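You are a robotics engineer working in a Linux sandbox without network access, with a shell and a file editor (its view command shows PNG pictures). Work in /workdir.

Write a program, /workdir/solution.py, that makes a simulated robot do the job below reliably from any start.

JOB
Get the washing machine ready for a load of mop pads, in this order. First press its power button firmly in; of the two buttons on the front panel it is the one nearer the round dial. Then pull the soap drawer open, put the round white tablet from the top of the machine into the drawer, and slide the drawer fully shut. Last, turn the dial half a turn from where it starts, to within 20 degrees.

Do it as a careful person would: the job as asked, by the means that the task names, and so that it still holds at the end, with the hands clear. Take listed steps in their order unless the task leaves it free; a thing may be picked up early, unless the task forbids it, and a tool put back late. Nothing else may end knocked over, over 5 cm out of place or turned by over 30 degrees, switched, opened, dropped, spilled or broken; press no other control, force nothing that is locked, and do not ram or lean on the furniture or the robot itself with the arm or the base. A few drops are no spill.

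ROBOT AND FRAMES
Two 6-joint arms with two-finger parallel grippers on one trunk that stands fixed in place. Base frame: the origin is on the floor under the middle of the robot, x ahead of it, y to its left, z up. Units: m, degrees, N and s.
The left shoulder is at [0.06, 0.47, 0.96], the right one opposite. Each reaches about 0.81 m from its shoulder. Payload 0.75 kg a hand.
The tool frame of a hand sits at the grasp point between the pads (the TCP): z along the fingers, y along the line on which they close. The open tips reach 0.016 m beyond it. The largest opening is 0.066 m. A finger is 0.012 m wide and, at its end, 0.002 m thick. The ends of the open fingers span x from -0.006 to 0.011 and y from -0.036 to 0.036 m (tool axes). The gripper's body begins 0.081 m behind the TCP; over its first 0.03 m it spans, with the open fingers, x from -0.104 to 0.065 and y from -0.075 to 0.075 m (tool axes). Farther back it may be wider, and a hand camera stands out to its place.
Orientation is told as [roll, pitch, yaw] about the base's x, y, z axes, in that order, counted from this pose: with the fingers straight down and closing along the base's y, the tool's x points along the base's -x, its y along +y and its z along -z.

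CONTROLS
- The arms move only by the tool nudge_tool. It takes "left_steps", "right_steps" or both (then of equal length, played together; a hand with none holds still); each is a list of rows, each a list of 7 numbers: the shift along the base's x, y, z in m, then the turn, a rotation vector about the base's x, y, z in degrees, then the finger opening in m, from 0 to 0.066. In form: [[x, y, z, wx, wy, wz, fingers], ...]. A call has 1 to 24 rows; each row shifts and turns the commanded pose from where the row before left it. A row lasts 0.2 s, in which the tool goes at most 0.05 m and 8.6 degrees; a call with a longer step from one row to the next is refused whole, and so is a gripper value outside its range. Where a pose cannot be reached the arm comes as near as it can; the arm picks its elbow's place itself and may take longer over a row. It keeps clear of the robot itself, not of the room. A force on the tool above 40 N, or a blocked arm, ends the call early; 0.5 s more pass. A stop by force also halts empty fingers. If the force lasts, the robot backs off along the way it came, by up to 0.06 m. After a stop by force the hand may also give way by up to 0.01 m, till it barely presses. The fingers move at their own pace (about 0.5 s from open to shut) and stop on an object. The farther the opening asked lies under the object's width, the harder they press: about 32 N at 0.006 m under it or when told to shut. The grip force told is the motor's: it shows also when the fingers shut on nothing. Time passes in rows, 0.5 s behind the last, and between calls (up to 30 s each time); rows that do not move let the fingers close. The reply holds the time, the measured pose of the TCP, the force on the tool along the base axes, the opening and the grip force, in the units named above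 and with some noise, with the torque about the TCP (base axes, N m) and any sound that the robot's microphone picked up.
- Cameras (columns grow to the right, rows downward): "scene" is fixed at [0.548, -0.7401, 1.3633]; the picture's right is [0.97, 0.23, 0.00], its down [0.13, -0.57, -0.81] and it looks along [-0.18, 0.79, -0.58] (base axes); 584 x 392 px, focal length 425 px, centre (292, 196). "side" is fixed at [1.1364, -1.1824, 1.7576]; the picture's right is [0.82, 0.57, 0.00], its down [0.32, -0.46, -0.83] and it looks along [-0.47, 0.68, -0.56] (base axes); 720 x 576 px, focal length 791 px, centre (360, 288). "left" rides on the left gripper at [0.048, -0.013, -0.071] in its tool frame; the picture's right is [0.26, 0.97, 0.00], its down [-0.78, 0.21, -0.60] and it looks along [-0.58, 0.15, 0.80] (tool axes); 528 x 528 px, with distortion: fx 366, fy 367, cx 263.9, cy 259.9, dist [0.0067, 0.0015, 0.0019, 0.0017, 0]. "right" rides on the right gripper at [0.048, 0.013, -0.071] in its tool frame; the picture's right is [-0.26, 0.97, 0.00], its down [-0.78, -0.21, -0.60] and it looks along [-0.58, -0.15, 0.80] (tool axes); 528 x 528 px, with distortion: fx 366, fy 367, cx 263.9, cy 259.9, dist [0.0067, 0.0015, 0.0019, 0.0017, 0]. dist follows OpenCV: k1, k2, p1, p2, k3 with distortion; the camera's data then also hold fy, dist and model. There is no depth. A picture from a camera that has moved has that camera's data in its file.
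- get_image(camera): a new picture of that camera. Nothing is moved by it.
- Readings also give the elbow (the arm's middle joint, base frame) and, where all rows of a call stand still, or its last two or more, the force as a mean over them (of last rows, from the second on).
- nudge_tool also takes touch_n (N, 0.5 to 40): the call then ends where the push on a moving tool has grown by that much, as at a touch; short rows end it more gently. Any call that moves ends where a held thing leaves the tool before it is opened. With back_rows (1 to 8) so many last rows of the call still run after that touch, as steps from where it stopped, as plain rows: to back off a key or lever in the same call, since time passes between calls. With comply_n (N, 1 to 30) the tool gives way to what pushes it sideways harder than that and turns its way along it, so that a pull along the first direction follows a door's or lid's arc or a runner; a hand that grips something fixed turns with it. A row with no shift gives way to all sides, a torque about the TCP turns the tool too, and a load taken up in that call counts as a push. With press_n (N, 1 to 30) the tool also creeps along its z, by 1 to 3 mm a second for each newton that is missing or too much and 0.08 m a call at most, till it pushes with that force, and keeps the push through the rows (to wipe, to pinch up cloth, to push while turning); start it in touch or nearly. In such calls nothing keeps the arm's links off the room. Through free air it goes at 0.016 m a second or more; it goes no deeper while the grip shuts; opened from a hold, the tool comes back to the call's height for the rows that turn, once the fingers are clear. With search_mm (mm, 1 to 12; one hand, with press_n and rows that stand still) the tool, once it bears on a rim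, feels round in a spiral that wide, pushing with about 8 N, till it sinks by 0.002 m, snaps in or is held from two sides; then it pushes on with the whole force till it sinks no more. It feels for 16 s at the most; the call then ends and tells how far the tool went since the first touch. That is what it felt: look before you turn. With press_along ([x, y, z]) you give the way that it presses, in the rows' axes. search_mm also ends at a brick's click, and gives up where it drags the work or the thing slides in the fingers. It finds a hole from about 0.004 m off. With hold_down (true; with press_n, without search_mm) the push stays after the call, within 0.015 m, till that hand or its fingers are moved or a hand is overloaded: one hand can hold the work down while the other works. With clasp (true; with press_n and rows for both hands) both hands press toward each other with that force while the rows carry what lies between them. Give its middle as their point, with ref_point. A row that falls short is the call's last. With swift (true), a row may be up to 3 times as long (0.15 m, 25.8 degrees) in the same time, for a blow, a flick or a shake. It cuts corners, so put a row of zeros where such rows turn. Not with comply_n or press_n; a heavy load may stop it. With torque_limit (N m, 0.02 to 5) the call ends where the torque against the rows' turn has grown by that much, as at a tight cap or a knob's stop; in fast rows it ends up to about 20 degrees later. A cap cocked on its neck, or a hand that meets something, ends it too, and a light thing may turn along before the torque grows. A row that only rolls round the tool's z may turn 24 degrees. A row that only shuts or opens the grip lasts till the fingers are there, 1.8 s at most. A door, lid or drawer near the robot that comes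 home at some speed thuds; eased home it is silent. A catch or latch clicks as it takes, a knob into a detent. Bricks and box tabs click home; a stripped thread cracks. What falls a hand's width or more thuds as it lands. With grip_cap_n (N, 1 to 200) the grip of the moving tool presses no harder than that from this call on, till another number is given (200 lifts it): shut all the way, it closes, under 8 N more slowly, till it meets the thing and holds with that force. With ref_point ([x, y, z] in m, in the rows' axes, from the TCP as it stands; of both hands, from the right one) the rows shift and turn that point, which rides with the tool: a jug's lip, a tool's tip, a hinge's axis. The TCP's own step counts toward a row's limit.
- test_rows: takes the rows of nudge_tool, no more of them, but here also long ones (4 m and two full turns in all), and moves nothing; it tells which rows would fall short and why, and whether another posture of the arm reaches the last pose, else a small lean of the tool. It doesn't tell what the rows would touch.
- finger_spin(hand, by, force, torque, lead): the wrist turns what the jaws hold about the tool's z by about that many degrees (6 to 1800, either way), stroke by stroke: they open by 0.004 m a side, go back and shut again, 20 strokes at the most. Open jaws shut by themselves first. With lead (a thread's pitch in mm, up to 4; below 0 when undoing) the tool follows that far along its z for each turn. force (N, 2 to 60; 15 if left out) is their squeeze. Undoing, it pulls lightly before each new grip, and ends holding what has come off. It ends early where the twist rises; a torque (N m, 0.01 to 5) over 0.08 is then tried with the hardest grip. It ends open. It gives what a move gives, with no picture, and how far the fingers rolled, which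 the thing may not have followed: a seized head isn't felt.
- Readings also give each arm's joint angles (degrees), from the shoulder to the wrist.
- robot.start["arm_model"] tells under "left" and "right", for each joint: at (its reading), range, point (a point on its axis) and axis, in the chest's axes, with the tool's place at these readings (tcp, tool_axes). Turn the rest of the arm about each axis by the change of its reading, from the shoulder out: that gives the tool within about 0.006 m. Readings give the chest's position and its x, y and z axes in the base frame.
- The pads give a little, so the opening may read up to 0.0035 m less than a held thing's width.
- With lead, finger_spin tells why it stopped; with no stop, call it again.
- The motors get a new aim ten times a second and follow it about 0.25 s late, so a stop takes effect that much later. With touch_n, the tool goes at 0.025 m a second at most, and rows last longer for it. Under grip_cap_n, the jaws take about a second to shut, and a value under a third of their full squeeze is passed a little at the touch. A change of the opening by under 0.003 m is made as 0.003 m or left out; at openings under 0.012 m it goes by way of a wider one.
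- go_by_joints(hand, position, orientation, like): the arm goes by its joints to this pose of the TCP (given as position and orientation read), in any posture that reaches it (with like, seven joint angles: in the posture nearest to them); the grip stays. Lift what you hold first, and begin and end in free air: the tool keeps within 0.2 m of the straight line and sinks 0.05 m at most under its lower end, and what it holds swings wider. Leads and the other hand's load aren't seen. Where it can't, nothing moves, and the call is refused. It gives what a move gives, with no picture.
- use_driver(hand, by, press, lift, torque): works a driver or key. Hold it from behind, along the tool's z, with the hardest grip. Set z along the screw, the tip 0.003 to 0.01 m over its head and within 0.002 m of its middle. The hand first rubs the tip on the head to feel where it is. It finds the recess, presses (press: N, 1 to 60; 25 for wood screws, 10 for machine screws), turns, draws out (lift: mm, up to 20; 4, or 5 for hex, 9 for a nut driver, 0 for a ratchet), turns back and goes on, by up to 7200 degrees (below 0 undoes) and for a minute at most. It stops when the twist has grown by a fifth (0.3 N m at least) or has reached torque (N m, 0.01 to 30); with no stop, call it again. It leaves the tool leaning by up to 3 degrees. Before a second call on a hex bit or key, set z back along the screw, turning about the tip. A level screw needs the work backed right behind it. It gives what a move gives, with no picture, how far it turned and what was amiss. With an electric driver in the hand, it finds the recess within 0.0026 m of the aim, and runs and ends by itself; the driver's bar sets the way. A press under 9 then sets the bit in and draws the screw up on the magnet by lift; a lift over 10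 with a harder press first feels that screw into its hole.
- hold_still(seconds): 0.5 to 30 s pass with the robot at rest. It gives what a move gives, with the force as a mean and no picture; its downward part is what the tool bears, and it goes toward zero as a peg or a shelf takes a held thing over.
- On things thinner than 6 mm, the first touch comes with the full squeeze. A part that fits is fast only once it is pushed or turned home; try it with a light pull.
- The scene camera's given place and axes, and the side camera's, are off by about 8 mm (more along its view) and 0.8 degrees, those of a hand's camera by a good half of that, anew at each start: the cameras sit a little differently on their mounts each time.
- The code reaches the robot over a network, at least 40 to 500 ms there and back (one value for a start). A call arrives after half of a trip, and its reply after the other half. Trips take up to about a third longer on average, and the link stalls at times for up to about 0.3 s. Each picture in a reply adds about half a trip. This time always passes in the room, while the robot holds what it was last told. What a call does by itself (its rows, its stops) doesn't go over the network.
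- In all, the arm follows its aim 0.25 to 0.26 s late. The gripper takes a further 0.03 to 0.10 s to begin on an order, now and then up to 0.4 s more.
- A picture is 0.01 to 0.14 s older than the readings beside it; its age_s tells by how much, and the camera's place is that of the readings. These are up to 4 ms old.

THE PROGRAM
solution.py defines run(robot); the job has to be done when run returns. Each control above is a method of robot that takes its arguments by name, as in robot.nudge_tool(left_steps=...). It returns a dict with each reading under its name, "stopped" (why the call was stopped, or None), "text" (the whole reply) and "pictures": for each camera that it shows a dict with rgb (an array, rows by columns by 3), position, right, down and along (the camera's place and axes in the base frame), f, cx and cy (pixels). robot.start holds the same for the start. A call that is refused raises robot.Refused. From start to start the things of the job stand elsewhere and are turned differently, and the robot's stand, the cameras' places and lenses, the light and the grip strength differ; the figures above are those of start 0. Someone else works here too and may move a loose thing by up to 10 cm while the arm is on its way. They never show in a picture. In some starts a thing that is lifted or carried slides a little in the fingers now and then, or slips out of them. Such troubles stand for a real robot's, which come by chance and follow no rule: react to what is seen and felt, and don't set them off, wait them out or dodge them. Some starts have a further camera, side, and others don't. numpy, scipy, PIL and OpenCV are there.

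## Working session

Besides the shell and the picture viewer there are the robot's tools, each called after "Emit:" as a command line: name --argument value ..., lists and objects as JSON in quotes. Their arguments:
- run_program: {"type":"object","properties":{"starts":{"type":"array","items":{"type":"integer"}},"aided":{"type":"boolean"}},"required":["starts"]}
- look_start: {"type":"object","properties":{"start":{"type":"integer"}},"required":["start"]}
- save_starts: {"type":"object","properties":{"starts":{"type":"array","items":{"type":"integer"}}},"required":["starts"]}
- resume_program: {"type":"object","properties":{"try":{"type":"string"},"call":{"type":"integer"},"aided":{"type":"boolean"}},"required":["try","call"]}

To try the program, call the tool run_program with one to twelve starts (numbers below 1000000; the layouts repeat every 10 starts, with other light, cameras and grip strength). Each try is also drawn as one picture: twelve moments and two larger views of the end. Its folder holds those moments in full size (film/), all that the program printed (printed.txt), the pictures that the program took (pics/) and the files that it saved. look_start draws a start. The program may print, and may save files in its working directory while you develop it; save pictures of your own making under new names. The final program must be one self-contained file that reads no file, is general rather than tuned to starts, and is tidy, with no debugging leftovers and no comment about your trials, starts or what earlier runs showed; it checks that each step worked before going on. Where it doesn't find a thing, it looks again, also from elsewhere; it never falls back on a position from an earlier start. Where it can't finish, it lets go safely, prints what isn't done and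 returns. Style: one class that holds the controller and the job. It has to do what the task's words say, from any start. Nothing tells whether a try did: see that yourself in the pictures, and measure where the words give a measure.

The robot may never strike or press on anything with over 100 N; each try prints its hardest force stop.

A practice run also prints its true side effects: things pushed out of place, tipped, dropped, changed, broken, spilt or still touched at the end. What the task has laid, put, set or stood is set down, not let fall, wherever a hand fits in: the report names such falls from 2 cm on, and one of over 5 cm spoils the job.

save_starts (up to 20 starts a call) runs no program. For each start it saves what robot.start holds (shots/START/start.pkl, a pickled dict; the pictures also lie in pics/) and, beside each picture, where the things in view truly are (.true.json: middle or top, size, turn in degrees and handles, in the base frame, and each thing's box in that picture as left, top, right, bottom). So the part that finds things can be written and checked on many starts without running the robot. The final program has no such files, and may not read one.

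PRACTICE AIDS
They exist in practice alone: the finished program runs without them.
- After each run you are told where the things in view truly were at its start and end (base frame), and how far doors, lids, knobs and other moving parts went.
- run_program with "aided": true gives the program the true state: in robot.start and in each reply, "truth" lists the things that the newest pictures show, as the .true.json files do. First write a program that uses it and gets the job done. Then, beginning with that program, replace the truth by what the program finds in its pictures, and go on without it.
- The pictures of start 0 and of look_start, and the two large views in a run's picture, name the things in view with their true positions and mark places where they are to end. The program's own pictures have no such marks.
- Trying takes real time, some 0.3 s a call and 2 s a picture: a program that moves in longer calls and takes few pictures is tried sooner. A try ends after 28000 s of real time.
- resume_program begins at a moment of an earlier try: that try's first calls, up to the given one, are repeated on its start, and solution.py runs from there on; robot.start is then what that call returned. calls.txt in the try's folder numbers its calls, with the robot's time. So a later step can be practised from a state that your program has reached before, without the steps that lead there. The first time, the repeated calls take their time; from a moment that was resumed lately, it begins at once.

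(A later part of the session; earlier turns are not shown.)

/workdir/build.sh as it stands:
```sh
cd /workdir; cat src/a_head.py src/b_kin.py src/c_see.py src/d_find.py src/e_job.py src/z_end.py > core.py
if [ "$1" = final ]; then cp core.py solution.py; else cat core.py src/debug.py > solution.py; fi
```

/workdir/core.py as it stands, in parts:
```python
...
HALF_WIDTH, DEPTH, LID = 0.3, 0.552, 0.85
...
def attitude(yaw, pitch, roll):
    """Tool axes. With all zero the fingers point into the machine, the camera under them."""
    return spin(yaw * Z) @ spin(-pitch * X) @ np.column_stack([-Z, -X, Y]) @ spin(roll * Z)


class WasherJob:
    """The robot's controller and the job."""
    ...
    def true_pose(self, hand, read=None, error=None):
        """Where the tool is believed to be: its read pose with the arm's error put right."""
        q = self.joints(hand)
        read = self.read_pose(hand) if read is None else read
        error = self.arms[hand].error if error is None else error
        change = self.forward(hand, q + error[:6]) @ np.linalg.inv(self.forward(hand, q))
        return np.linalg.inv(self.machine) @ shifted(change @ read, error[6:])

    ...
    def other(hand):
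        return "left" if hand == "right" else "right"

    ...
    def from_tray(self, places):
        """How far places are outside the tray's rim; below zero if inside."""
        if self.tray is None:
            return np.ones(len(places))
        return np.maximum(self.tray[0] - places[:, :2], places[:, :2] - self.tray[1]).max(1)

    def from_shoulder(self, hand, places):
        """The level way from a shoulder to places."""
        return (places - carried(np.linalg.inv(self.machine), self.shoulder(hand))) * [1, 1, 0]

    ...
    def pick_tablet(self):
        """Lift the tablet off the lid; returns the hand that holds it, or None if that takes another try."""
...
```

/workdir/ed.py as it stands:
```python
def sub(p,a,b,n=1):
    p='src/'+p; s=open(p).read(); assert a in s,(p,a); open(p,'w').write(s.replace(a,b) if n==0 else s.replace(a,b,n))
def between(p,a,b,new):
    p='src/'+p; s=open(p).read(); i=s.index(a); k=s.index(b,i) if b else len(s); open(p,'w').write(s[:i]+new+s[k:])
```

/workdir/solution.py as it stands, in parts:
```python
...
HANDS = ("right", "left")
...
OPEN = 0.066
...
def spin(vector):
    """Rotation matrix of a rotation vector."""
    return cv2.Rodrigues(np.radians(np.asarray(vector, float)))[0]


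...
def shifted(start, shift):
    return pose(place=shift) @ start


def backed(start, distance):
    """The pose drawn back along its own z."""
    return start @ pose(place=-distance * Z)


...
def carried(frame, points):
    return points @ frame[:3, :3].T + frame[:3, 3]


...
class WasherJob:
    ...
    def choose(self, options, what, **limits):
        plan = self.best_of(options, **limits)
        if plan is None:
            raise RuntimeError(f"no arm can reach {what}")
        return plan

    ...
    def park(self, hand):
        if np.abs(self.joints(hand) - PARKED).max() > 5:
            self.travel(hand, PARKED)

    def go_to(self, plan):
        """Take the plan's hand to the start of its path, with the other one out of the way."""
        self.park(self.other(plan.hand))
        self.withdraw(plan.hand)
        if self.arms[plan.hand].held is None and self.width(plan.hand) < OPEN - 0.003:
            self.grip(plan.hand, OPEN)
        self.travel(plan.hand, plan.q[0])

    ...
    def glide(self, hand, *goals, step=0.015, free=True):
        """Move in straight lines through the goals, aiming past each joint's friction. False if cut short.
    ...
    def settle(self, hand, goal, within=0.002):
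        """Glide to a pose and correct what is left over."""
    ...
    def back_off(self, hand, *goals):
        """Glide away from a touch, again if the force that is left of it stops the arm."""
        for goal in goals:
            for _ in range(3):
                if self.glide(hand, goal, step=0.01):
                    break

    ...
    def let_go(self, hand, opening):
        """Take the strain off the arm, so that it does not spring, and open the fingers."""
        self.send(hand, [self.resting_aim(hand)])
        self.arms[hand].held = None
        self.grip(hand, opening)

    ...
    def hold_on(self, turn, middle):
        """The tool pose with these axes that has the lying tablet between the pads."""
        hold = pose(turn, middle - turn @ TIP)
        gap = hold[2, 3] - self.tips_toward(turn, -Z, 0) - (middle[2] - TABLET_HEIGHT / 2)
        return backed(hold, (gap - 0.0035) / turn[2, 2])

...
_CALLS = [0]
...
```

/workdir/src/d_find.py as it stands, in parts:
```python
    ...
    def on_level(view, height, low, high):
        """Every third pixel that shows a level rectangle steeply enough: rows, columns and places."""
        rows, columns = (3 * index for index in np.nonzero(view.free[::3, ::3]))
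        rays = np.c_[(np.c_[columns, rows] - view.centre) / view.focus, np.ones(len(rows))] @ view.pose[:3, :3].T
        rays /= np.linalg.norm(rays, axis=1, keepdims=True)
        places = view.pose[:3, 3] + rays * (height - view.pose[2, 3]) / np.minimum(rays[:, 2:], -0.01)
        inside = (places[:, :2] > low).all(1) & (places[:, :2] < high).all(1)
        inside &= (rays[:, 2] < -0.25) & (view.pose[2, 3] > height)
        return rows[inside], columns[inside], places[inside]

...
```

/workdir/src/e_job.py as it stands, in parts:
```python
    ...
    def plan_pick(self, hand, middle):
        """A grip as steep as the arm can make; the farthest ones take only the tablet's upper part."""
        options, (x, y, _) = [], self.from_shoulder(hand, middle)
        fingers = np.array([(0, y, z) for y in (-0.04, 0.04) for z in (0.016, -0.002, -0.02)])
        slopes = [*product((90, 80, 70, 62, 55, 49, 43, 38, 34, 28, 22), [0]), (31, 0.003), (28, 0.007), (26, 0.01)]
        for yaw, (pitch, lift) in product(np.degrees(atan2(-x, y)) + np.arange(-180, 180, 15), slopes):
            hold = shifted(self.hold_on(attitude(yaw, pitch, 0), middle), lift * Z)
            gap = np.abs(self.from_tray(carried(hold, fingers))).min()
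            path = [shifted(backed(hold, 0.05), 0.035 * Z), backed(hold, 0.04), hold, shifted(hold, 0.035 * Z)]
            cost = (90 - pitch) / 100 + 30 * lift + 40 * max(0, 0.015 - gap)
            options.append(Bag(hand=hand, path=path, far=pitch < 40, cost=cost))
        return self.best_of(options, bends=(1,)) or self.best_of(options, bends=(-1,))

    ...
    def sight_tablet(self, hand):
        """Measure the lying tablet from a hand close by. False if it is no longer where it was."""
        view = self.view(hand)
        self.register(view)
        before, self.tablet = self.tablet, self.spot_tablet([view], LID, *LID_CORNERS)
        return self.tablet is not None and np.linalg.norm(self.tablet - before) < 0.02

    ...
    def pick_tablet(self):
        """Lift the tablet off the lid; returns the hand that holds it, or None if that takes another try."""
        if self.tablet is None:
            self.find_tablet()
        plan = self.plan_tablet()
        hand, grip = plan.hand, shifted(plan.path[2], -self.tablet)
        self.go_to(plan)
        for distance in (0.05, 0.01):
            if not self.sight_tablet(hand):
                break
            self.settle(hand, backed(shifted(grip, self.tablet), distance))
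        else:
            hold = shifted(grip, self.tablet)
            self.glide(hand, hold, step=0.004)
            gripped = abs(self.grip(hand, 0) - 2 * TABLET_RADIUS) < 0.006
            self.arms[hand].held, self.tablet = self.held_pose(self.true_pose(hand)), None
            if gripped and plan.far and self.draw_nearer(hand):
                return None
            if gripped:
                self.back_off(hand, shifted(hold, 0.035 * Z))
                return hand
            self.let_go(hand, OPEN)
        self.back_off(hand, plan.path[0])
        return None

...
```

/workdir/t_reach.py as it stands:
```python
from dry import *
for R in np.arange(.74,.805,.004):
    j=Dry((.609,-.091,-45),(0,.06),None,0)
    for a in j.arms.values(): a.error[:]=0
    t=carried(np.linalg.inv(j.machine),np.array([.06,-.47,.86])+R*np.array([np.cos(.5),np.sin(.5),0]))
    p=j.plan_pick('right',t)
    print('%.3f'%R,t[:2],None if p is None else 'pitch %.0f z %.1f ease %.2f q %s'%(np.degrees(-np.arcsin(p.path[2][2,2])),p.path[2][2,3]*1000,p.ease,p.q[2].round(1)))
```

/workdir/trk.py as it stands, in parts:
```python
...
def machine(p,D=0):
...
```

```bash
cd /workdir && cat src/debug.py
```

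```text
# ---------------- development hooks ----------------
import copy, pickle, time, traceback
np.set_printoptions(precision=3, suppress=True, linewidth=220)
_LOG, _SNAP, _DEPTH, _TRUTH, _VOTES = [], [], [0], {}, []


def _log(*a):
    _LOG.append("  " * _DEPTH[0] + " ".join(str(x) for x in a))


def _ang(T):
    z = T[:3, 2]; yaw = np.degrees(np.arctan2(-z[0], z[1])); pitch = np.degrees(-np.arcsin(np.clip(z[2], -1, 1)))
    return "[%s y%.0f p%.0f r%.0f]" % ((T[:3, 3] * 1000).round(1), yaw, pitch, spin_of(attitude(yaw, pitch, 0).T @ T[:3, :3])[2])


def _short(x):
    if isinstance(x, np.ndarray) and x.shape == (4, 4): return _ang(x)
    if isinstance(x, np.ndarray): return str(x) if x.size < 10 else "arr"
    if isinstance(x, Bag) and hasattr(x, "rgb"): return "view%s" % getattr(x, "n", "")
    if isinstance(x, Bag) and hasattr(x, "path"):
        k = min(2, len(x.path) - 1)
        return "plan(%s b%d ease%.2f worth%.2f %s q%s)" % (x.hand, x.bend, x.ease, x.worth, _ang(x.path[k]), x.q[k].round(0))
    if isinstance(x, Bag): return "bag"
    if isinstance(x, (list, tuple)) and len(x) > 4: return "list%d" % len(x)
    if isinstance(x, (list, tuple)): return "(" + ",".join(_short(y) for y in x) + ")"
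    if isinstance(x, dict): return "dict"
    if isinstance(x, float): return "%.4f" % x
    return str(x)


def _wrap(name, nested=True, after=None):
    f = getattr(WasherJob, name, None)
    if f is None: return
    def g(self, *a, **k):
        head = name + "(" + ", ".join(_short(x) for x in (a if len(a) < 5 else a[:1] + a[-1:])) + ")"
        if nested: _log(head, "t=%.0f" % self.reading["clock"]); _DEPTH[0] += 1
        try: r = f(self, *a, **k)
        finally:
            if nested: _DEPTH[0] -= 1
        extra = after(self, r, *a) if after else ""
        if not nested: _log(head, "->", _short(r), extra)
        elif r is not None or extra: _log("=", _short(r), extra)
        return r
    setattr(WasherJob, name, g)


def _state(self, r, hand, *a):
    F = self.machine[:3, :3].T @ self.reading[hand + "_contact_force"]
    return "at %s F%s w%.4f %s %s #%d" % (_ang(self.true_pose(hand)), F.round(1), self.width(hand), self.reading["stopped"] or "", self.reading.get("heard") or "", _CALLS[0])


_fit = WasherJob.fit
def _fit2(self, view, *a):
    view.fit = _fit(self, view, *a); return view.fit
WasherJob.fit = _fit2


def _reg(self, r, view):
    f = view.fit; s = "none" if f is None else "share %.2f len %.0f ch %s %s" % (f.share, f.length, f.change[:3].round(1), (f.change[3:] * 1000).round(1))
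    if view.camera in HANDS: s += " err %s %s" % (self.arms[view.camera].error[:6].round(1), (self.arms[view.camera].error[6:] * 1000).round(0))
    im = view.rgb.copy(); im[~view.free] = im[~view.free] * 0.7 + np.array([0, 0, 70])
    seen = self.sight(view, self.machine_model(), view.pose)
    good = self.nearest_edge(view, seen, 2)[1] if len(seen.which) else []
    for a, b in zip(good, seen.at): cv2.circle(im, tuple(int(round(q)) for q in b), 1, (0, 200, 0) if a else (255, 0, 0), -1)
    cv2.putText(im, "%s %s" % (view.n, r), (5, 20), 0, 0.6, (255, 255, 0), 2)
    cv2.imwrite("ov_%03d.jpg" % view.n, im[..., ::-1])
    return s


def _mark(self, view, best, axis, tag):
    im = view.rgb.copy(); B = np.linalg.inv(view.pose)
    for k in (-1, 1):
        for a in self.pixels(view, carried(B, self.ring(best.middle + k * 0.0092 * axis, axis, 0.0194, 0, 48)[:, :3])):
            cv2.circle(im, tuple(int(round(q)) for q in np.clip(a, -99, 999)), 1, (0, 200, 0), -1)
    cv2.putText(im, "%s tablet %.2f" % (view.n, best.score), (5, 20), 0, 0.6, (255, 255, 0), 2)
    cv2.imwrite("ov_%03dt.jpg" % view.n, im[..., ::-1])


_measure = WasherJob.measure_tablet
def _measure2(self, view, guess, axis, *a):
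    best = _measure(self, view, guess, axis, *a); _VOTES.append((view.camera, round(float(best.score), 2), (best.middle * 1000).round(1)))
    if a[1:]: _log("measure_tablet", view.n, best.middle * 1000, "from", guess * 1000, "%.2f" % best.score)
    if view.camera in HANDS and best.score > getattr(view, "top", 0.6 if not a[1:] else -9):
        view.top = best.score; _mark(self, view, best, axis, "")
    return best
WasherJob.measure_tablet = _measure2


_view = WasherJob.view
def _view2(self, camera, picture=None):
    picture = picture or self.robot.get_image(camera=camera)["pictures"][camera]
    v = _view(self, camera, picture); v.n = len(_SNAP)
    pic = dict(picture); pic["rgb"] = cv2.imencode(".png", np.ascontiguousarray(picture["rgb"], np.uint8))[1].tobytes()
    _SNAP.append(dict(camera=camera, picture=pic, reading={k: x for k, x in self.reading.items() if k not in ("pictures", "truth", "arm_model")},
                      state=copy.deepcopy({k: x for k, x in vars(self).items() if k not in ("robot", "reading", "random")}), truth=copy.deepcopy(_TRUTH)))
    if "laundry tablet" in _TRUTH and _TRUTH.get("fresh"):
        B = np.linalg.inv(self.machine); t = _TRUTH["laundry tablet"]
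        _log("   truth", v.n, "tablet", (carried(B, np.array(t["centre"])) * 1000).round(0), t["tilt"],
             [_TRUTH.get("washing machine " + n, {}).get("now") for n in ("power button", "soap drawer", "program dial")])
    return v
WasherJob.view = _view2

def _votes(*a):
    v = sorted(_VOTES, key=lambda v: -v[1])[:4]; _VOTES.clear(); return " ".join("%s %s %s;" % x for x in v)


for _n in ("glide", "grip"): _wrap(_n, False, _state)
_wrap("go_by_joints", False, lambda s, r, hand, goal: _state(s, r, hand) + " dq%s" % (s.joints(hand) - goal).round(1))
_wrap("register", False, _reg)
_wrap("spot_tablet", False, _votes)
for _n in ("measure_drawer", "display_is_lit", "pointer_angle", "find_mount", "plan_power", "plan_pull", "plan_push", "plan_tablet", "plan_stroke"): _wrap(_n, False)
_wrap("fit_stand", False, lambda s, r, *a: "%s share %.2f worth %.1f" % (r.stand, r.share, r.worth))


def _trace(name):
    f = getattr(WasherJob, name)
    def g(self, *a):
        try: return f(self, *a)
        except Exception:
            _log(traceback.format_exc()); raise
    setattr(WasherJob, name, g)


for _n in ("find_machine", "press_power", "open_drawer", "load_tablet", "shut_drawer", "turn_dial", "clear_hands"): _trace(_n)
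for _n in ("find_machine", "survey_lid", "press_power", "open_drawer", "pull_drawer", "check_drawer", "shut_drawer", "find_tablet", "sight_tablet", "pick_tablet",
           "hand_over", "carry", "set_down", "tablet_is_in_drawer", "load_tablet", "turn_dial", "clear_hands", "press", "close_in", "go_to", "look_at", "put_back", "draw_nearer"): _wrap(_n)
_CALLS = [0]
_NOSIDE = False


class _Spy:
    def __init__(self, robot):
        self._r, self.start, self.Refused = robot, robot.start, robot.Refused
        if _NOSIDE: self.start = dict(robot.start, pictures={k: v for k, v in robot.start["pictures"].items() if k != "side"})
        self._truth(robot.start)

    def _truth(self, reply):
        _TRUTH["fresh"] = False
        for t in reply.get("truth") or []:
            _TRUTH[t["name"]] = t
            if t["name"] == "laundry tablet": _TRUTH["fresh"] = True

    def __getattr__(self, name):
        f = getattr(self._r, name)
        def g(**k):
            _CALLS[0] += 1
            try: r = f(**k)
            except self._r.Refused as e:
                _log("REFUSED", name, str(e)[:300]); raise
            self._truth(r)
            if r.get("heard") and "click" not in str(r["heard"]): _log("HEARD", r["heard"]); print("heard", r["heard"], "#%d" % _CALLS[0])
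            if r.get("stopped"): _log("STOPPED", r["stopped"]); print("stopped", str(r["stopped"])[:100], "#%d" % _CALLS[0])
            if "out of reach" in r["text"]: _log("REACH", r["text"][:300])
            return r
        return g


def run(robot):
    t = time.process_time()
    job = WasherJob(_Spy(robot))
    try:
        job.run()
    except Exception:
        print(traceback.format_exc()[-900:])
    finally:
        print("calls", _CALLS[0], "views", len(_SNAP), "clock %.0f cpu %.0f" % (job.reading["clock"], time.process_time() - t))
        open("log.txt", "w").write("\n".join(_LOG) + "\n")
        pickle.dump(_SNAP, open("snap.pkl", "wb"))
```

```bash
cd /workdir && cat > src/far.py <<'EOF'


_load = WasherJob.load_tablet
def _load_far(self):
    self.tablet = None
    hand = None
    while hand is None:
        hand = self.pick_tablet()
    middle = (self.true_pose(hand) @ self.arms[hand].held)[:3, 3]
    R = 0.745 + 0.03 * np.random.default_rng(int(abs(self.machine[0, 3]) * 1e7) % 1000).random()
    spots = np.array([(x, y, LID + 0.011) for x in np.arange(-0.26, 0.26, 0.004) for y in np.arange(0.04, 0.5, 0.004)])
    r = np.linalg.norm(self.from_shoulder(hand, spots), axis=1); ro = np.linalg.norm(self.from_shoulder(self.other(hand), spots), axis=1)
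    ok = (np.abs(r - R) < 0.002) & (ro > 0.79) & (self.from_tray(spots) > 0.035)
    if ok.any():
        spot = spots[ok][np.linalg.norm(spots[ok] - middle, axis=1).argmin()]
        options = []
        x, y, _ = self.from_shoulder(hand, spot)
        for yaw, pitch in product(np.degrees(atan2(-x, y)) + np.arange(-30, 31, 15), (34, 28, 22)):
            turn = attitude(yaw, pitch, 0)
        print("far test: R %.3f" % R, spot, "held tilt", np.degrees(acos(abs(self.arms[hand].held[2, 2]))))
    raise SystemExit
EOF
echo
```

```text
(no output)
```

```bash
cd /workdir && cat > src/far.py <<'EOF'


_load = WasherJob.load_tablet
def _load_far(self):
    self.tablet = None
    R = 0.745 + 0.03 * np.random.default_rng(int(abs(self.machine[0, 3]) * 1e7) % 1000).random()
    def plan_tablet():
        options = []
        for hand in HANDS:
            x, y, _ = self.from_shoulder(hand, self.tablet); d = np.array([x, y, 0]); r = np.linalg.norm(d)
            if R - r < 0.01 or R - r > 0.2: continue
            if self.from_tray((self.tablet + d / r * (R - r))[None])[0] < 0.03: continue
            for yaw, pitch in product(np.degrees(atan2(-x, y)) + np.arange(-30, 31, 15), (34, 28, 24)):
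                hold = self.hold_on(attitude(yaw, pitch, 0), self.tablet)
                end = shifted(hold, d / r * (R - r))
                path = [shifted(backed(hold, 0.05), 0.035 * Z), backed(hold, 0.04), hold, shifted(hold, 0.035 * Z), end]
                options.append(Bag(hand=hand, path=path, far=False, cost=(90 - pitch) / 100, shift=d / r * (R - r)))
        self.farplan = self.choose(options, "far test")
        return self.farplan
    self.plan_tablet = plan_tablet
    try:
        hand = None
        while hand is None:
            hand = self.pick_tablet()
        end = shifted(self.true_pose(hand), self.farplan.shift); end[2, 3] = self.farplan.path[2][2, 3] + 0.001
        self.glide(hand, shifted(end, 0.02 * Z), end, step=0.006)
        self.let_go(hand, OPEN)
        self.back_off(hand, shifted(backed(self.true_pose(hand), 0.05), 0.035 * Z))
        self.park(hand)
        print("far test: R %.3f" % R, hand, "#%d" % _CALLS[0])
    except RuntimeError as e:
        print("far test skipped", e)
    del self.plan_tablet
    _load(self)
WasherJob.load_tablet = _load_far
EOF
sh build.sh; cat src/far.py >> solution.py; OMP_NUM_THREADS=1 python -c "import solution"
```

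```text
(no output)
```

Emit:
run_program --starts '[51,52,53,55,56,78]'

```text
start 51: the program crashed; ended at 220 s after 144 calls; force stops 0; side effects: none; picture: runs/022_start51/film.png
truly, at the start (base frame, m): washing machine power button middle [0.681, -0.238, 0.76], slid to -0.0 (shut 0.0, open 0.002); washing machine soap drawer middle [0.503, 0.058, 0.77], slid to 0.0 (shut 0.0, open 0.2); laundry tablet middle [0.707, -0.187, 0.86], turned 64.0 degrees; washing machine program dial middle [0.566, -0.134, 0.776], turned to -0.0 degrees (shut 0.0, open 315.0)
truly, at the end (base frame, m): washing machine power button middle [0.681, -0.238, 0.76], slid to -0.0 (shut 0.0, open 0.002); washing machine soap drawer middle [0.503, 0.058, 0.77], slid to -0.0 (shut 0.0, open 0.2); laundry tablet middle [0.484, 0.099, 0.751], turned -6.0 degrees; washing machine program dial middle [0.566, -0.134, 0.776], turned to 179.7 degrees (shut 0.0, open 315.0)
truly, parts that move: washing machine power button slides from 0 (shut) to 2 (open) mm: -0 at the start, -0 to 2 on the way, -0 at the end; washing machine soap drawer slides from 0 (shut) to 200 (open) mm: 0 at the start, 0 to 186.5 on the way, -0 at the end; washing machine program dial turns from 0 (shut) to 315 (open) degrees: -0 at the start, -0 to 179.7 on the way, 179.7 at the end; washing machine start button slides from 0 (shut) to 2 (open) mm: -0 at the start, -0 to -0 on the way, -0 at the end; washing machine door turns from 0 (shut) to 130 (open) degrees: 0 at the start, 0 to 0 on the way, 0 at the end
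Done: find the machine.
Done: press the power button.
Done: open the soap drawer.
far test skipped no arm can reach far test
Done: put the tablet into the drawer.
Done: shut the drawer.
Done: turn the dial half a turn.
calls 144 views 29 clock 220 cpu 28
Traceback (most recent call last):
  File "solution.py", line 1695, in run
    pickle.dump(_SNAP, open("snap.pkl", "wb"))
    ~~~~~~~~~~~^^^^^^^^^^^^^^^^^^^^^^^^^^^^^^^
AttributeError: Can't get local object '_load_far.<locals>.plan_tablet'

start 52: the program did not end by itself; ended at 8429 s after 11513 calls; force stops 1, the hardest at 40 N; side effects: none; picture: runs/022_start52/film.png
truly, at the start (base frame, m): washing machine power button middle [0.717, -0.202, 0.76], slid to -0.0 (shut 0.0, open 0.002); washing machine soap drawer middle [0.539, 0.094, 0.77], slid to 0.0 (shut 0.0, open 0.2); laundry tablet middle [0.668, -0.115, 0.86], turned 176.0 degrees; washing machine program dial middle [0.601, -0.099, 0.776], turned to -0.0 degrees (shut 0.0, open 315.0)
truly, at the end (base frame, m): washing machine power button middle [0.717, -0.202, 0.76], slid to -0.0 (shut 0.0, open 0.002); washing machine soap drawer middle [0.406, -0.039, 0.77], slid to 0.1878 (shut 0.0, open 0.2); laundry tablet middle [0.668, -0.115, 0.86], turned 176.0 degrees; washing machine soap drawer inside top [0.391, 0.008, 0.741], turned -45.0 degrees; washing machine program dial middle [0.601, -0.099, 0.776], turned to -0.0 degrees (shut 0.0, open 315.0); washing machine start button middle [0.791, -0.277, 0.76], slid to -0.0 (shut 0.0, open 0.002); tablet tray middle [0.874, -0.096, 0.862], turned -135.0 degrees
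truly, parts that move: washing machine power button slides from 0 (shut) to 2 (open) mm: -0 at the start, -0 to 1.9 on the way, -0 at the end; washing machine soap drawer slides from 0 (shut) to 200 (open) mm: 0 at the start, 0 to 187.9 on the way, 187.8 at the end; washing machine program dial turns from 0 (shut) to 315 (open) degrees: -0 at the start, -0 to -0 on the way, -0 at the end; washing machine start button slides from 0 (shut) to 2 (open) mm: -0 at the start, -0 to -0 on the way, -0 at the end; washing machine door turns from 0 (shut) to 130 (open) degrees: 0 at the start, 0 to 0 on the way, 0 at the end
Done: find the machine.
stopped stopped in row 2 (right hand): the force on the tool passed its limit at 40 N (the readings are from #27
Done: press the power button.
Done: open the soap drawer.

start 53: the program crashed; ended at 249 s after 143 calls; force stops 0; side effects: none; picture: runs/022_start53/film.png
truly, at the start (base frame, m): washing machine power button middle [0.681, -0.238, 0.76], slid to -0.0 (shut 0.0, open 0.002); washing machine soap drawer middle [0.503, 0.058, 0.77], slid to 0.0 (shut 0.0, open 0.2); laundry tablet middle [0.655, -0.152, 0.86], turned -57.0 degrees; washing machine program dial middle [0.566, -0.134, 0.776], turned to -0.0 degrees (shut 0.0, open 315.0)
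truly, at the end (base frame, m): washing machine power button middle [0.681, -0.238, 0.76], slid to -0.0 (shut 0.0, open 0.002); washing machine soap drawer middle [0.503, 0.058, 0.77], slid to -0.0 (shut 0.0, open 0.2); laundry tablet middle [0.481, 0.099, 0.751], turned -116.0 degrees; washing machine program dial middle [0.566, -0.134, 0.776], turned to 179.7 degrees (shut 0.0, open 315.0)
truly, parts that move: washing machine power button slides from 0 (shut) to 2 (open) mm: -0 at the start, -0 to 2 on the way, -0 at the end; washing machine soap drawer slides from 0 (shut) to 200 (open) mm: 0 at the start, 0 to 186.7 on the way, -0 at the end; washing machine program dial turns from 0 (shut) to 315 (open) degrees: -0 at the start, -0 to 179.7 on the way, 179.7 at the end; washing machine start button slides from 0 (shut) to 2 (open) mm: -0 at the start, -0 to -0 on the way, -0 at the end; washing machine door turns from 0 (shut) to 130 (open) degrees: 0 at the start, 0 to 0 on the way, 0 at the end
Done: find the machine.
Done: press the power button.
Done: open the soap drawer.
far test skipped no arm can reach far test
Done: put the tablet into the drawer.
Done: shut the drawer.
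Done: turn the dial half a turn.
calls 143 views 29 clock 248 cpu 27
Traceback (most recent call last):
  File "solution.py", line 1695, in run
    pickle.dump(_SNAP, open("snap.pkl", "wb"))
    ~~~~~~~~~~~^^^^^^^^^^^^^^^^^^^^^^^^^^^^^^^
AttributeError: Can't get local object '_load_far.<locals>.plan_tablet'

start 55: the program crashed; ended at 209 s after 142 calls; force stops 0; side effects: none; picture: runs/022_start55/film.png
truly, at the start (base frame, m): washing machine power button middle [0.717, -0.202, 0.76], slid to -0.0 (shut 0.0, open 0.002); washing machine soap drawer middle [0.539, 0.094, 0.77], slid to 0.0 (shut 0.0, open 0.2); laundry tablet middle [0.612, 0.115, 0.86], turned 121.0 degrees; washing machine program dial middle [0.602, -0.098, 0.776], turned to -0.0 degrees (shut 0.0, open 315.0)
truly, at the end (base frame, m): washing machine soap drawer middle [0.539, 0.094, 0.77], slid to -0.0 (shut 0.0, open 0.2); laundry tablet middle [0.52, 0.131, 0.751], turned 142.0 degrees; washing machine program dial middle [0.602, -0.098, 0.776], turned to 180.4 degrees (shut 0.0, open 315.0)
truly, parts that move: washing machine power button slides from 0 (shut) to 2 (open) mm: -0 at the start, -0 to 2 on the way, -0 at the end; washing machine soap drawer slides from 0 (shut) to 200 (open) mm: 0 at the start, 0 to 185.5 on the way, -0 at the end; washing machine program dial turns from 0 (shut) to 315 (open) degrees: -0 at the start, -0 to 180.4 on the way, 180.4 at the end; washing machine start button slides from 0 (shut) to 2 (open) mm: -0 at the start, -0 to -0 on the way, -0 at the end; washing machine door turns from 0 (shut) to 130 (open) degrees: 0 at the start, 0 to 0 on the way, 0 at the end
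Done: find the machine.
Done: press the power button.
Done: open the soap drawer.
far test skipped no arm can reach far test
Done: put the tablet into the drawer.
Done: shut the drawer.
Done: turn the dial half a turn.
calls 142 views 29 clock 209 cpu 26
Traceback (most recent call last):
  File "solution.py", line 1695, in run
    pickle.dump(_SNAP, open("snap.pkl", "wb"))
    ~~~~~~~~~~~^^^^^^^^^^^^^^^^^^^^^^^^^^^^^^^
AttributeError: Can't get local object '_load_far.<locals>.plan_tablet'

start 56: the program crashed; ended at 310 s after 184 calls; force stops 0; side effects: none; picture: runs/022_start56/film.png
truly, at the start (base frame, m): washing machine power button middle [0.681, -0.238, 0.76], slid to -0.0 (shut 0.0, open 0.002); washing machine soap drawer middle [0.503, 0.058, 0.77], slid to 0.0 (shut 0.0, open 0.2); laundry tablet middle [0.719, 0.207, 0.86], turned -167.0 degrees; washing machine program dial middle [0.566, -0.134, 0.776], turned to -0.0 degrees (shut 0.0, open 315.0)
truly, at the end (base frame, m): washing machine soap drawer middle [0.503, 0.058, 0.77], slid to -0.0 (shut 0.0, open 0.2); laundry tablet middle [0.482, 0.095, 0.751], turned -163.0 degrees; washing machine program dial middle [0.566, -0.134, 0.776], turned to 179.6 degrees (shut 0.0, open 315.0)
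truly, parts that move: washing machine power button slides from 0 (shut) to 2 (open) mm: -0 at the start, -0 to 2 on the way, -0 at the end; washing machine soap drawer slides from 0 (shut) to 200 (open) mm: 0 at the start, 0 to 187.5 on the way, -0 at the end; washing machine program dial turns from 0 (shut) to 315 (open) degrees: -0 at the start, -0 to 179.8 on the way, 179.6 at the end; washing machine start button slides from 0 (shut) to 2 (open) mm: -0 at the start, -0 to -0 on the way, -0 at the end; washing machine door turns from 0 (shut) to 130 (open) degrees: 0 at the start, 0 to 0 on the way, 0 at the end; washing machine drum turns from 0 (shut) to 120 (open) degrees: -0 at the start, -0 to -0 on the way, -0 at the end
Done: find the machine.
Done: press the power button.
Done: open the soap drawer.
far test: R 0.757 left #86
Done: put the tablet into the drawer.
Done: shut the drawer.
Done: turn the dial half a turn.
calls 184 views 43 clock 310 cpu 34
Traceback (most recent call last):
  File "solution.py", line 1695, in run
    pickle.dump(_SNAP, open("snap.pkl", "wb"))
    ~~~~~~~~~~~^^^^^^^^^^^^^^^^^^^^^^^^^^^^^^^
AttributeError: Can't get local object '_load_far.<locals>.plan_tablet'

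start 78: the program crashed; ended at 354 s after 248 calls; force stops 0; side effects: none; picture: runs/022_start78/film.png
truly, at the start (base frame, m): washing machine power button middle [0.664, -0.2, 0.76], slid to -0.0 (shut 0.0, open 0.002); washing machine soap drawer middle [0.747, 0.136, 0.77], slid to 0.0 (shut 0.0, open 0.2); laundry tablet middle [0.692, -0.215, 0.86], turned -149.0 degrees; washing machine program dial middle [0.656, -0.045, 0.776], turned to -0.0 degrees (shut 0.0, open 315.0)
truly, at the end (base frame, m): washing machine power button middle [0.664, -0.2, 0.76], slid to -0.0 (shut 0.0, open 0.002); washing machine soap drawer middle [0.747, 0.136, 0.77], slid to -0.0 (shut 0.0, open 0.2); laundry tablet middle [0.761, 0.168, 0.751], turned -24.0 degrees; washing machine program dial middle [0.656, -0.045, 0.776], turned to 180.0 degrees (shut 0.0, open 315.0)
truly, parts that move: washing machine power button slides from 0 (shut) to 2 (open) mm: -0 at the start, -0 to 2 on the way, -0 at the end; washing machine soap drawer slides from 0 (shut) to 200 (open) mm: 0 at the start, 0 to 187 on the way, -0 at the end; washing machine program dial turns from 0 (shut) to 315 (open) degrees: -0 at the start, -0 to 181.7 on the way, 180 at the end; washing machine start button slides from 0 (shut) to 2 (open) mm: -0 at the start, -0 to -0 on the way, -0 at the end; washing machine door turns from 0 (shut) to 130 (open) degrees: 0 at the start, 0 to 0 on the way, 0 at the end
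Done: find the machine.
Done: press the power button.
Done: open the soap drawer.
far test skipped no arm can reach far test
Done: put the tablet into the drawer.
Done: shut the drawer.
Done: turn the dial half a turn.
calls 248 views 49 clock 354 cpu 51
Traceback (most recent call last):
  File "solution.py", line 1695, in run
    pickle.dump(_SNAP, open("snap.pkl", "wb"))
    ~~~~~~~~~~~^^^^^^^^^^^^^^^^^^^^^^^^^^^^^^^
AttributeError: Can't get local object '_load_far.<locals>.plan_tablet'
```

```bash
cd /workdir; ls runs/022_start52 | head; ls runs/022_start52/pics | wc -l; du -sh runs/022_start52; grep -n "plan_tablet\|sight_tablet\|spot_tablet\|draw_nearer\|^    = \|grip(" runs/022_start56/log.txt | cut -c1-230 | sed -n 1,70p
```

```text
calls.txt
film
film.png
ov_000.jpg
ov_001.jpg
ov_001t.jpg
ov_002.jpg
ov_003.jpg
ov_004.jpg
ov_005.jpg
16108
4.1G	runs/022_start52
12:    spot_tablet((view0,view1,view2,view3), 0.8500, (-0.3000,0), (0.3000,0.5520)) -> [-0.138  0.34   0.86 ] side 1.31 [-138.8  344.6  860.1]; left 1.13 [-138.2  340.2  859.8]; scene 1.05 [-141.3  336.9  858.3]; left 0.44 [-285.7
23:  grip(right, 0) -> 0.0000 at [[155.7 -67.7 776.4] y-0 p13 r-0] F[-3.5 -5.8  6. ] w0.0000   #9
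43:  grip(right, 0.0660) -> 0.0661 at [[154.5 -68.5 775.3] y0 p12 r0] F[-1.3 -2.7  0.6] w0.0661   #28
56:    = view8 
57:    grip(right, 0.0480) -> 0.0481 at [[-131.6  -61.2  753.9] y21 p-0 r90] F[-0.4 -7.2  7.1] w0.0481   #36
60:    grip(right, 0) -> 0.0221 at [[-147.4  -19.2  756.3] y21 p-0 r90] F[  0.4 -14.9  10.6] w0.0221   #39
67:    grip(right, 0.0480) -> 0.0479 at [[-144.5 -206.4  756.3] y20 p-1 r89] F[-0.6 -6.5  3. ] w0.0479   #47
73:        grip(right, 0.0660) -> 0.0659 at [[ -84.2 -252.   749.5] y20 p-1 r89] F[-5.6 -4.2 -5.7] w0.0659   #50
78:    = view9 
87:      spot_tablet((view10,view11,view12,view13), 0.8500, (-0.3000,0), (0.3000,0.5520)) -> [-0.142  0.343  0.861] side 1.32 [-142.5  343.4  860.7]; scene 1.05 [-142.   335.2  858.1]; scene 0.4 [191.7 301.9 859.7]; scene 0.36 [ 9
91:  sight_tablet(left) t=110
93:    spot_tablet((view14), 0.8500, (-0.3000,0), (0.3000,0.5520)) -> [-0.143  0.34   0.86 ] left 1.02 [-142.8  339.7  860.3]; left 0.36 [-15.5 307.8 860.9]; left 0.36 [-11.5 339.  859.4]; left 0.31 [-139.8  464.9  860. ];
96:  sight_tablet(left) t=113
98:    spot_tablet((view15), 0.8500, (-0.3000,0), (0.3000,0.5520)) -> None left 0.4 [-119.5  274.6  859.3];
108:      spot_tablet((view16,view17,view18,view19), 0.8500, (-0.3000,0), (0.3000,0.5520)) -> [-0.122  0.267  0.86 ] scene 1.05 [-122.   266.7  860.3]; side 0.57 [-207.7  251.2  859.2]; side 0.52 [-11.5 350.8 860.7]; scene 0.5 [-2
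111:  sight_tablet(left) t=121
113:    spot_tablet((view20), 0.8500, (-0.3000,0), (0.3000,0.5520)) -> [-0.125  0.271  0.86 ] left 0.94 [-125.3  271.5  860.2]; left 0.4 [-136.8  454.8  859.8]; left 0.35 [-15.1 282.8 860.3]; left 0.32 [-93.6 289.3 859.9];
116:  sight_tablet(left) t=124
118:    spot_tablet((view21), 0.8500, (-0.3000,0), (0.3000,0.5520)) -> [-0.125  0.271  0.86 ] left 1.05 [-124.9  271.5  859.6]; left 0.32 [-162.1  251.2  860.5];
122:  grip(left, 0) -> 0.0383 at [[-130.8  267.6  868.9] y-57 p34 r0] F[-10.4  -3.1   5.9] w0.0383   #79
126:grip(left, 0.0660) -> 0.0661 at [[-77.9 285.4 871.5] y-57 p34 r0] F[-11.2  -2.4  -0.9] w0.0661   #83
137:        spot_tablet((view22,view23,view24,view25), 0.8500, (-0.3000,0), (0.3000,0.5520)) -> [-0.07   0.292  0.859] side 1.31 [-69.6 291.6 859. ]; scene 1.1 [-68.6 283.4 859.8]; scene 0.43 [191.9 301.9 859.9]; scene 0.36 [290.6
138:    plan_tablet() -> plan(left b1 ease0.63 worth0.07 [[-77.3 289.1 868.1] y-72 p34 r0] q[25. 63. 39.  7. 23. -1.]) 
141:    sight_tablet(left) t=151
143:      spot_tablet((view26), 0.8500, (-0.3000,0), (0.3000,0.5520)) -> [-0.071  0.287  0.86 ] left 0.94 [-71.3 287.2 859.9]; left 0.36 [-46.6 465.3 860. ]; left 0.36 [ 31.2 289.2 860.3]; left 0.34 [  0.3 330.7 859.6];
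144:    = True 
146:    sight_tablet(left) t=154
148:      spot_tablet((view27), 0.8500, (-0.3000,0), (0.3000,0.5520)) -> [-0.07   0.288  0.859] left 0.94 [-70.1 287.7 859.4]; left 0.32 [-107.5  269.3  860. ];
149:    = True 
153:    grip(left, 0) -> 0.0385 at [[-77.6 284.5 867.7] y-72 p34 r0] F[-16.3  -6.2   2.7] w0.0385   #99
154:    draw_nearer(left) t=161
156:      grip(left, 0.0660) -> 0.0655 at [[-136.7  225.1  870.2] y-72 p34 r0] F[ 4.9 -0.1 -2.1] w0.0655   #102
158:    = True 
166:        spot_tablet((view28,view29,view30,view31), 0.8500, (-0.3000,0), (0.3000,0.5520)) -> [-0.13   0.227  0.86 ] scene 0.98 [-127.5  223.5  859.1]; left 0.94 [-129.7  227.1  860. ]; side 0.48 [-238.   193.8  858.8]; side 0.4
167:    plan_tablet() -> plan(left b1 ease1.00 worth0.65 [[-133.9  227.1  871.2] y-90 p55 r0] q[ 25.  53.  48.  20.  47. -26.]) 
171:    sight_tablet(left) t=180
173:      spot_tablet((view32), 0.8500, (-0.3000,0), (0.3000,0.5520)) -> [-0.13   0.228  0.86 ] left 1.18 [-129.8  227.8  859.8]; left 0.45 [ 94.1 322.4 860.3]; left 0.45 [202.7 230.3 859.3]; left 0.44 [201.  109.5 860.3];
174:    = True 
176:    sight_tablet(left) t=182
178:      spot_tablet((view33), 0.8500, (-0.3000,0), (0.3000,0.5520)) -> [-0.129  0.228  0.859] left 1.29 [-129.3  227.8  859.4]; left 0.68 [ 75.4 292.9 865.3]; left 0.33 [ -8.6 302.3 860.1];
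179:    = True 
182:    grip(left, 0) -> 0.0383 at [[-133.9  226.5  869.5] y-90 p55 r-0] F[-27.8  -9.2   0.4] w0.0383   #115
193:    grip(left, 0.0490) -> 0.0493 at [[-223.2  -95.3  773.3] y-89 p82 r1] F[-10.    1.8  -1.8] w0.0493   #125
200:        grip(left, 0.0660) -> 0.0661 at [[-228.8  -93.8  901.5] y-90 p82 r0] F[ 0.5 -0.4 -6.9] w0.0661   #129
203:    = view36 
204:    spot_tablet((view36), 0.7410, [-0.262 -0.158], [-0.192 -0.018]) -> [-0.227 -0.099  0.752] left 1.39 [-226.6  -98.7  752.4]; left 0.54 [-244.3 -147.9  749.5]; left 0.36 [-256.2  -70.9  750.7];
213:  grip(right, 0) -> 0.0000 at [[-115.3 -240.9  856.4] y10 p14 r-1] F[0.3 3.3 7. ] w0.0000   #140
233:        grip(right, 0.0660) -> 0.0661 at [[-117.5  -68.4  802.3] y10 p15 r0] F[ -0.2   7.8 -10.9] w0.0661   #157
238:    = view38 
254:  grip(right, 0) -> 0.0509 at [[ -1.2 -20.9 775.7] y0 p-0 r15] F[ -3.7 -12.1  11.7] w0.0509   #173
256:  grip(right, 0.0660) -> 0.0659 at [[ -1.5 -20.8 775.4] y0 p0 r-166] F[ 0.3 -2.5  1.4] w0.0659   #177
```

```bash
cd /workdir && python - <<'EOF'
import cv2,numpy as np,glob
fs=sorted(glob.glob('runs/022_start52/ov_0[12]?.jpg'))[4:16]
ims=[cv2.resize(cv2.imread(f),(330,330)) for f in fs]
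cv2.imwrite('/tmp/m.png',np.vstack([np.hstack(ims[k:k+4]) for k in (0,4,8)]))
EOF
ls runs/022_start52 | wc -l
```

```text
11213
```

View /tmp/m.png

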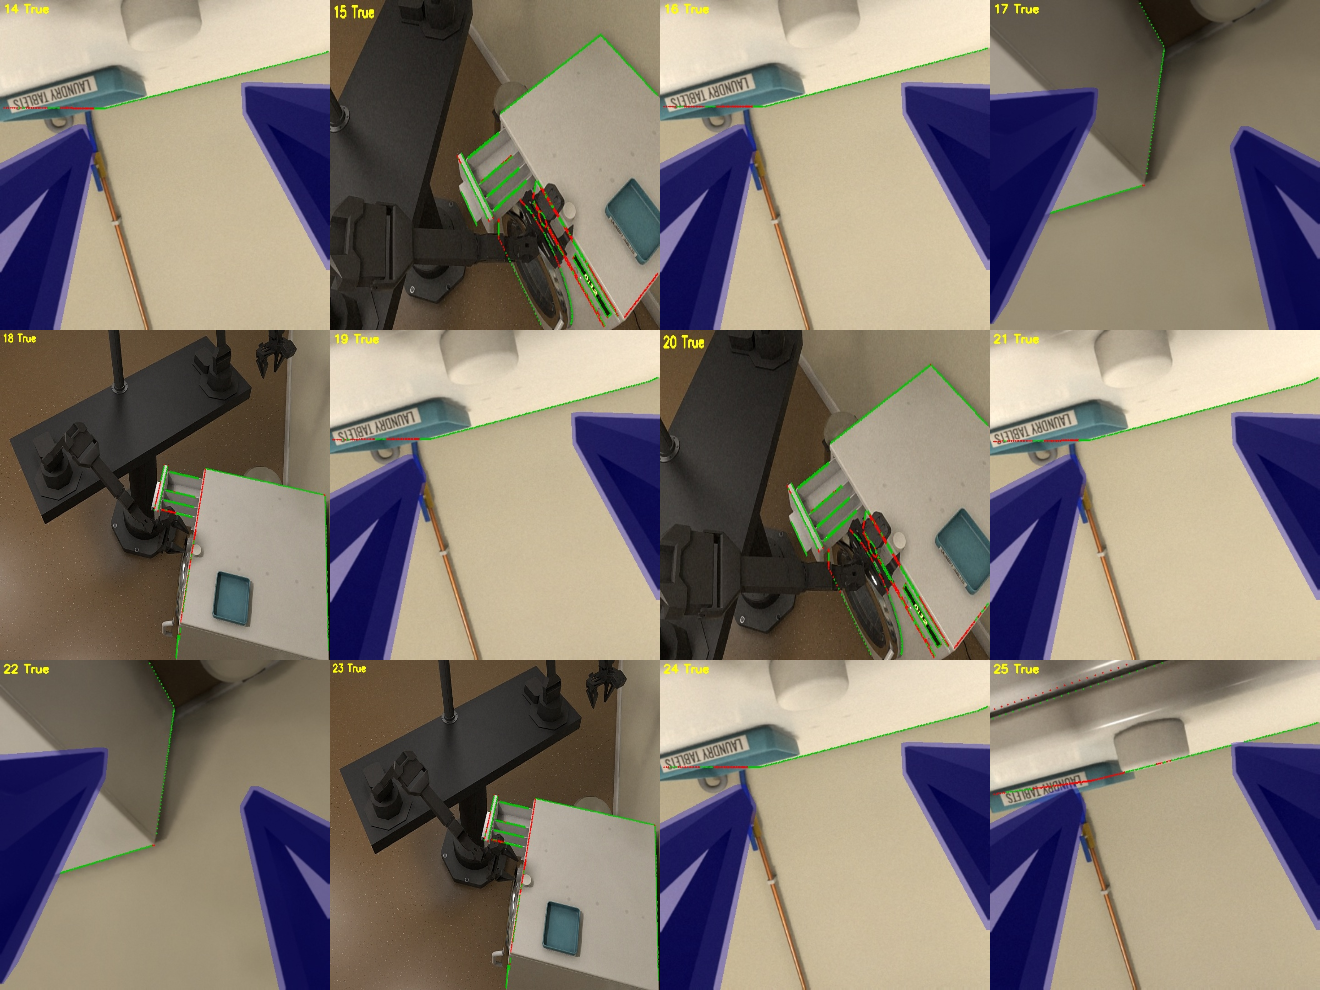

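```bash
cd /workdir && rm -rf runs/022_start52/pics runs/022_start52/ov_* && export OMP_NUM_THREADS=1 && python - <<'EOF'
from ed import *
between('e_job.py','        for yaw, (pitch, lift) in product(','            cost = (90 - pitch)','''        for yaw, (pitch, lift) in product(np.degrees(atan2(-x, y)) + np.arange(-180, 180, 9), slopes):
            deep = self.hold_on(attitude(yaw, pitch, 0), middle)
            hold, above = shifted(deep, lift * Z), shifted(deep, 0.014 * Z)
            gap = np.abs(self.from_tray(carried(hold, fingers))).min()
            path = [backed(above, 0.075), backed(above, 0.04), hold, shifted(hold, 0.035 * Z)]
''')
between('e_job.py','        hand, grip = plan.hand, shifted(plan.path[2], -self.tablet)','            self.glide(hand, hold, step=0.004)','''        hand, near, grip = plan.hand, *(shifted(goal, -self.tablet) for goal in plan.path[1:3])
        self.go_to(plan)
        for goal in (near, backed(grip, 0.01)):
            if not self.sight_tablet(hand):
                break
            self.settle(hand, shifted(goal, self.tablet))
        else:
            hold = shifted(grip, self.tablet)
''')
sub('d_find.py','(rays[:, 2] < -0.25)','(rays[:, 2] < -0.18)')
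EOF
cat > src/far.py <<'EOF'


_load, _plan_tablet, _FAR = WasherJob.load_tablet, WasherJob.plan_tablet, {}
def _plan_far(self):
    R, options = _FAR["R"], []
    for hand in HANDS:
        x, y, _ = self.from_shoulder(hand, self.tablet); d = np.array([x, y, 0]); r = np.linalg.norm(d)
        if R - r < -0.03 or R - r > 0.3: continue
        for swing in range(-24, 25, 3):
            e = spin(swing * Z) @ d / r * R; spot = self.tablet - d + e
            if self.from_tray(spot[None])[0] < 0.035 or abs(spot[0]) > 0.27 or spot[1] < 0.03: continue
            if np.linalg.norm(self.from_shoulder(self.other(hand), spot)) < R + 0.01: continue
            for dy, pitch in product((-18, -9, 0, 9, 18), (38, 34, 31)):
                yaw = np.degrees(atan2(-x, y)) + dy
                hold = self.hold_on(attitude(yaw, pitch, 0), self.tablet); end = self.hold_on(attitude(yaw + swing, pitch, 0), spot)
                above = shifted(hold, 0.014 * Z)
                path = [backed(above, 0.075), backed(above, 0.04), hold, shifted(hold, 0.035 * Z), shifted(end, 0.035 * Z), end]
                options.append(Bag(hand=hand, path=path, far=False, cost=(38 - pitch) / 100 + abs(swing) / 300))
    _FAR["plan"] = self.choose(options, "far test")
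    return _FAR["plan"]
def _load_far(self):
    self.tablet = None
    _FAR["R"] = 0.752 + 0.018 * np.random.default_rng(int(abs(self.machine[0, 3]) * 1e7) % 1000).random()
    WasherJob.plan_tablet = _plan_far
    try:
        for _ in range(3):
            hand = self.pick_tablet()
            if hand is None: continue
            p = _FAR["plan"]; end = shifted(p.path[5], 0.001 * Z)
            self.glide(hand, p.path[4], end, step=0.008)
            self.let_go(hand, OPEN)
            self.back_off(hand, shifted(backed(self.true_pose(hand), 0.05), 0.035 * Z))
            self.park(hand)
            print("far test: R %.3f" % _FAR["R"], hand, "#%d" % _CALLS[0])
            break
    except RuntimeError as e:
        print("far test skipped", e)
    WasherJob.plan_tablet = _plan_tablet
    _load(self)
WasherJob.load_tablet = _load_far
EOF
python - <<'EOF'
s=open('src/debug.py').read()
if 'RUNAWAY' not in s:
    s=s.replace("            _CALLS[0] += 1\n","            _CALLS[0] += 1\n            if _CALLS[0] > 900: raise SystemExit('RUNAWAY')\n")
    open('src/debug.py','w').write(s)
EOF
sh build.sh; time python t_reach.py; python dry.py 10 0.0 1; cat src/far.py >> solution.py;  python -c "import solution"
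```

```text
0.740 [0.088 0.054] pitch 38 z 869.7 ease 1.00 q [ 31.2  58.5  45.6 -21.1  26.   26.4]
0.744 [0.089 0.058] pitch 34 z 869.1 ease 1.00 q [ 33.9  60.7  43.7 -42.9  28.8  52.7]
0.748 [0.09  0.062] pitch 38 z 869.7 ease 0.90 q [28.6 60.3 42.  -0.  25.6  0. ]
0.752 [0.092 0.065] pitch 28 z 868.1 ease 1.00 q [ 23.   61.6  45.6  59.4  24.3 -68.6]
0.756 [0.093 0.069] pitch 28 z 868.1 ease 1.00 q [ 23.   62.9  42.9  56.9  25.  -65.9]
0.760 [0.094 0.073] pitch 22 z 866.9 ease 1.00 q [ 22.7  63.5  45.6  78.7  22.6 -87.2]
0.764 [0.095 0.077] pitch 22 z 866.9 ease 1.00 q [ 22.7  64.8  43.   75.6  22.8 -83.8]
0.768 [0.096 0.081] pitch 22 z 866.9 ease 0.75 q [ 22.8  66.3  40.1  72.2  23.2 -80.2]
0.772 [0.097 0.085] pitch 28 z 868.1 ease 0.47 q [ 25.8  65.6  37.6  34.7  18.5 -38.9]
0.776 [0.098 0.088] pitch 28 z 868.1 ease 0.48 q [ 25.8  67.3  34.   31.8  20.  -35.9]
0.780 [0.099 0.092] pitch 26 z 877.7 ease 0.44 q [ 25.8  67.4  33.2  34.5  19.  -38.2]
0.784 [0.101 0.096] None
0.788 [0.102 0.1  ] None
0.792 [0.103 0.104] None
0.796 [0.104 0.108] None
0.800 [0.105 0.111] None
0.804 [0.106 0.115] None
[  0.577  -0.125 -45.652] tab[-0.212  0.117] seed 0: ok strokes 1 calls 60 route 1.0s vias 3 cpu 4 
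[  0.575  -0.13  -44.709] tab[0.134 0.048] seed 1: ok strokes 1 calls 60 route 1.1s vias 3 cpu 3 
[  0.61   -0.091 -44.727] tab[0.056 0.022] seed 2: ok strokes 1 calls 61 route 0.2s vias 3 cpu 2 
[  0.572  -0.129 -44.701] tab[0.074 0.037] seed 3: ok strokes 1 calls 60 route 0.5s vias 3 cpu 2 
[  0.572  -0.131 -45.129] tab[0.017 0.022] seed 4: ok strokes 1 calls 59 route 0.8s vias 4 cpu 3 
[  0.608  -0.085 -44.497] tab[-0.146  0.148] seed 5: ok strokes 2 calls 71 route 0.9s vias 3 cpu 3 
[  0.564  -0.128 -45.211] tab[-0.137  0.337] seed 6: ok strokes 1 calls 64 route 0.8s vias 5 cpu 4 
[  0.574  -0.116 -45.556] tab[-0.256  0.067] seed 7: ok strokes 1 calls 61 route 1.3s vias 3 cpu 3 
[  0.676  -0.042 -89.668] tab[0.17  0.025] seed 8: ok strokes 10 calls 148 route 1.1s vias 3 cpu 25 ['handover']
[  0.565  -0.126 -44.945] tab[-0.19   0.175] seed 9: ok strokes 1 calls 59 route 0.7s vias 2 cpu 3 
10 of 10
real	0m2.063s
user	0m1.424s
sys	0m0.160s
```

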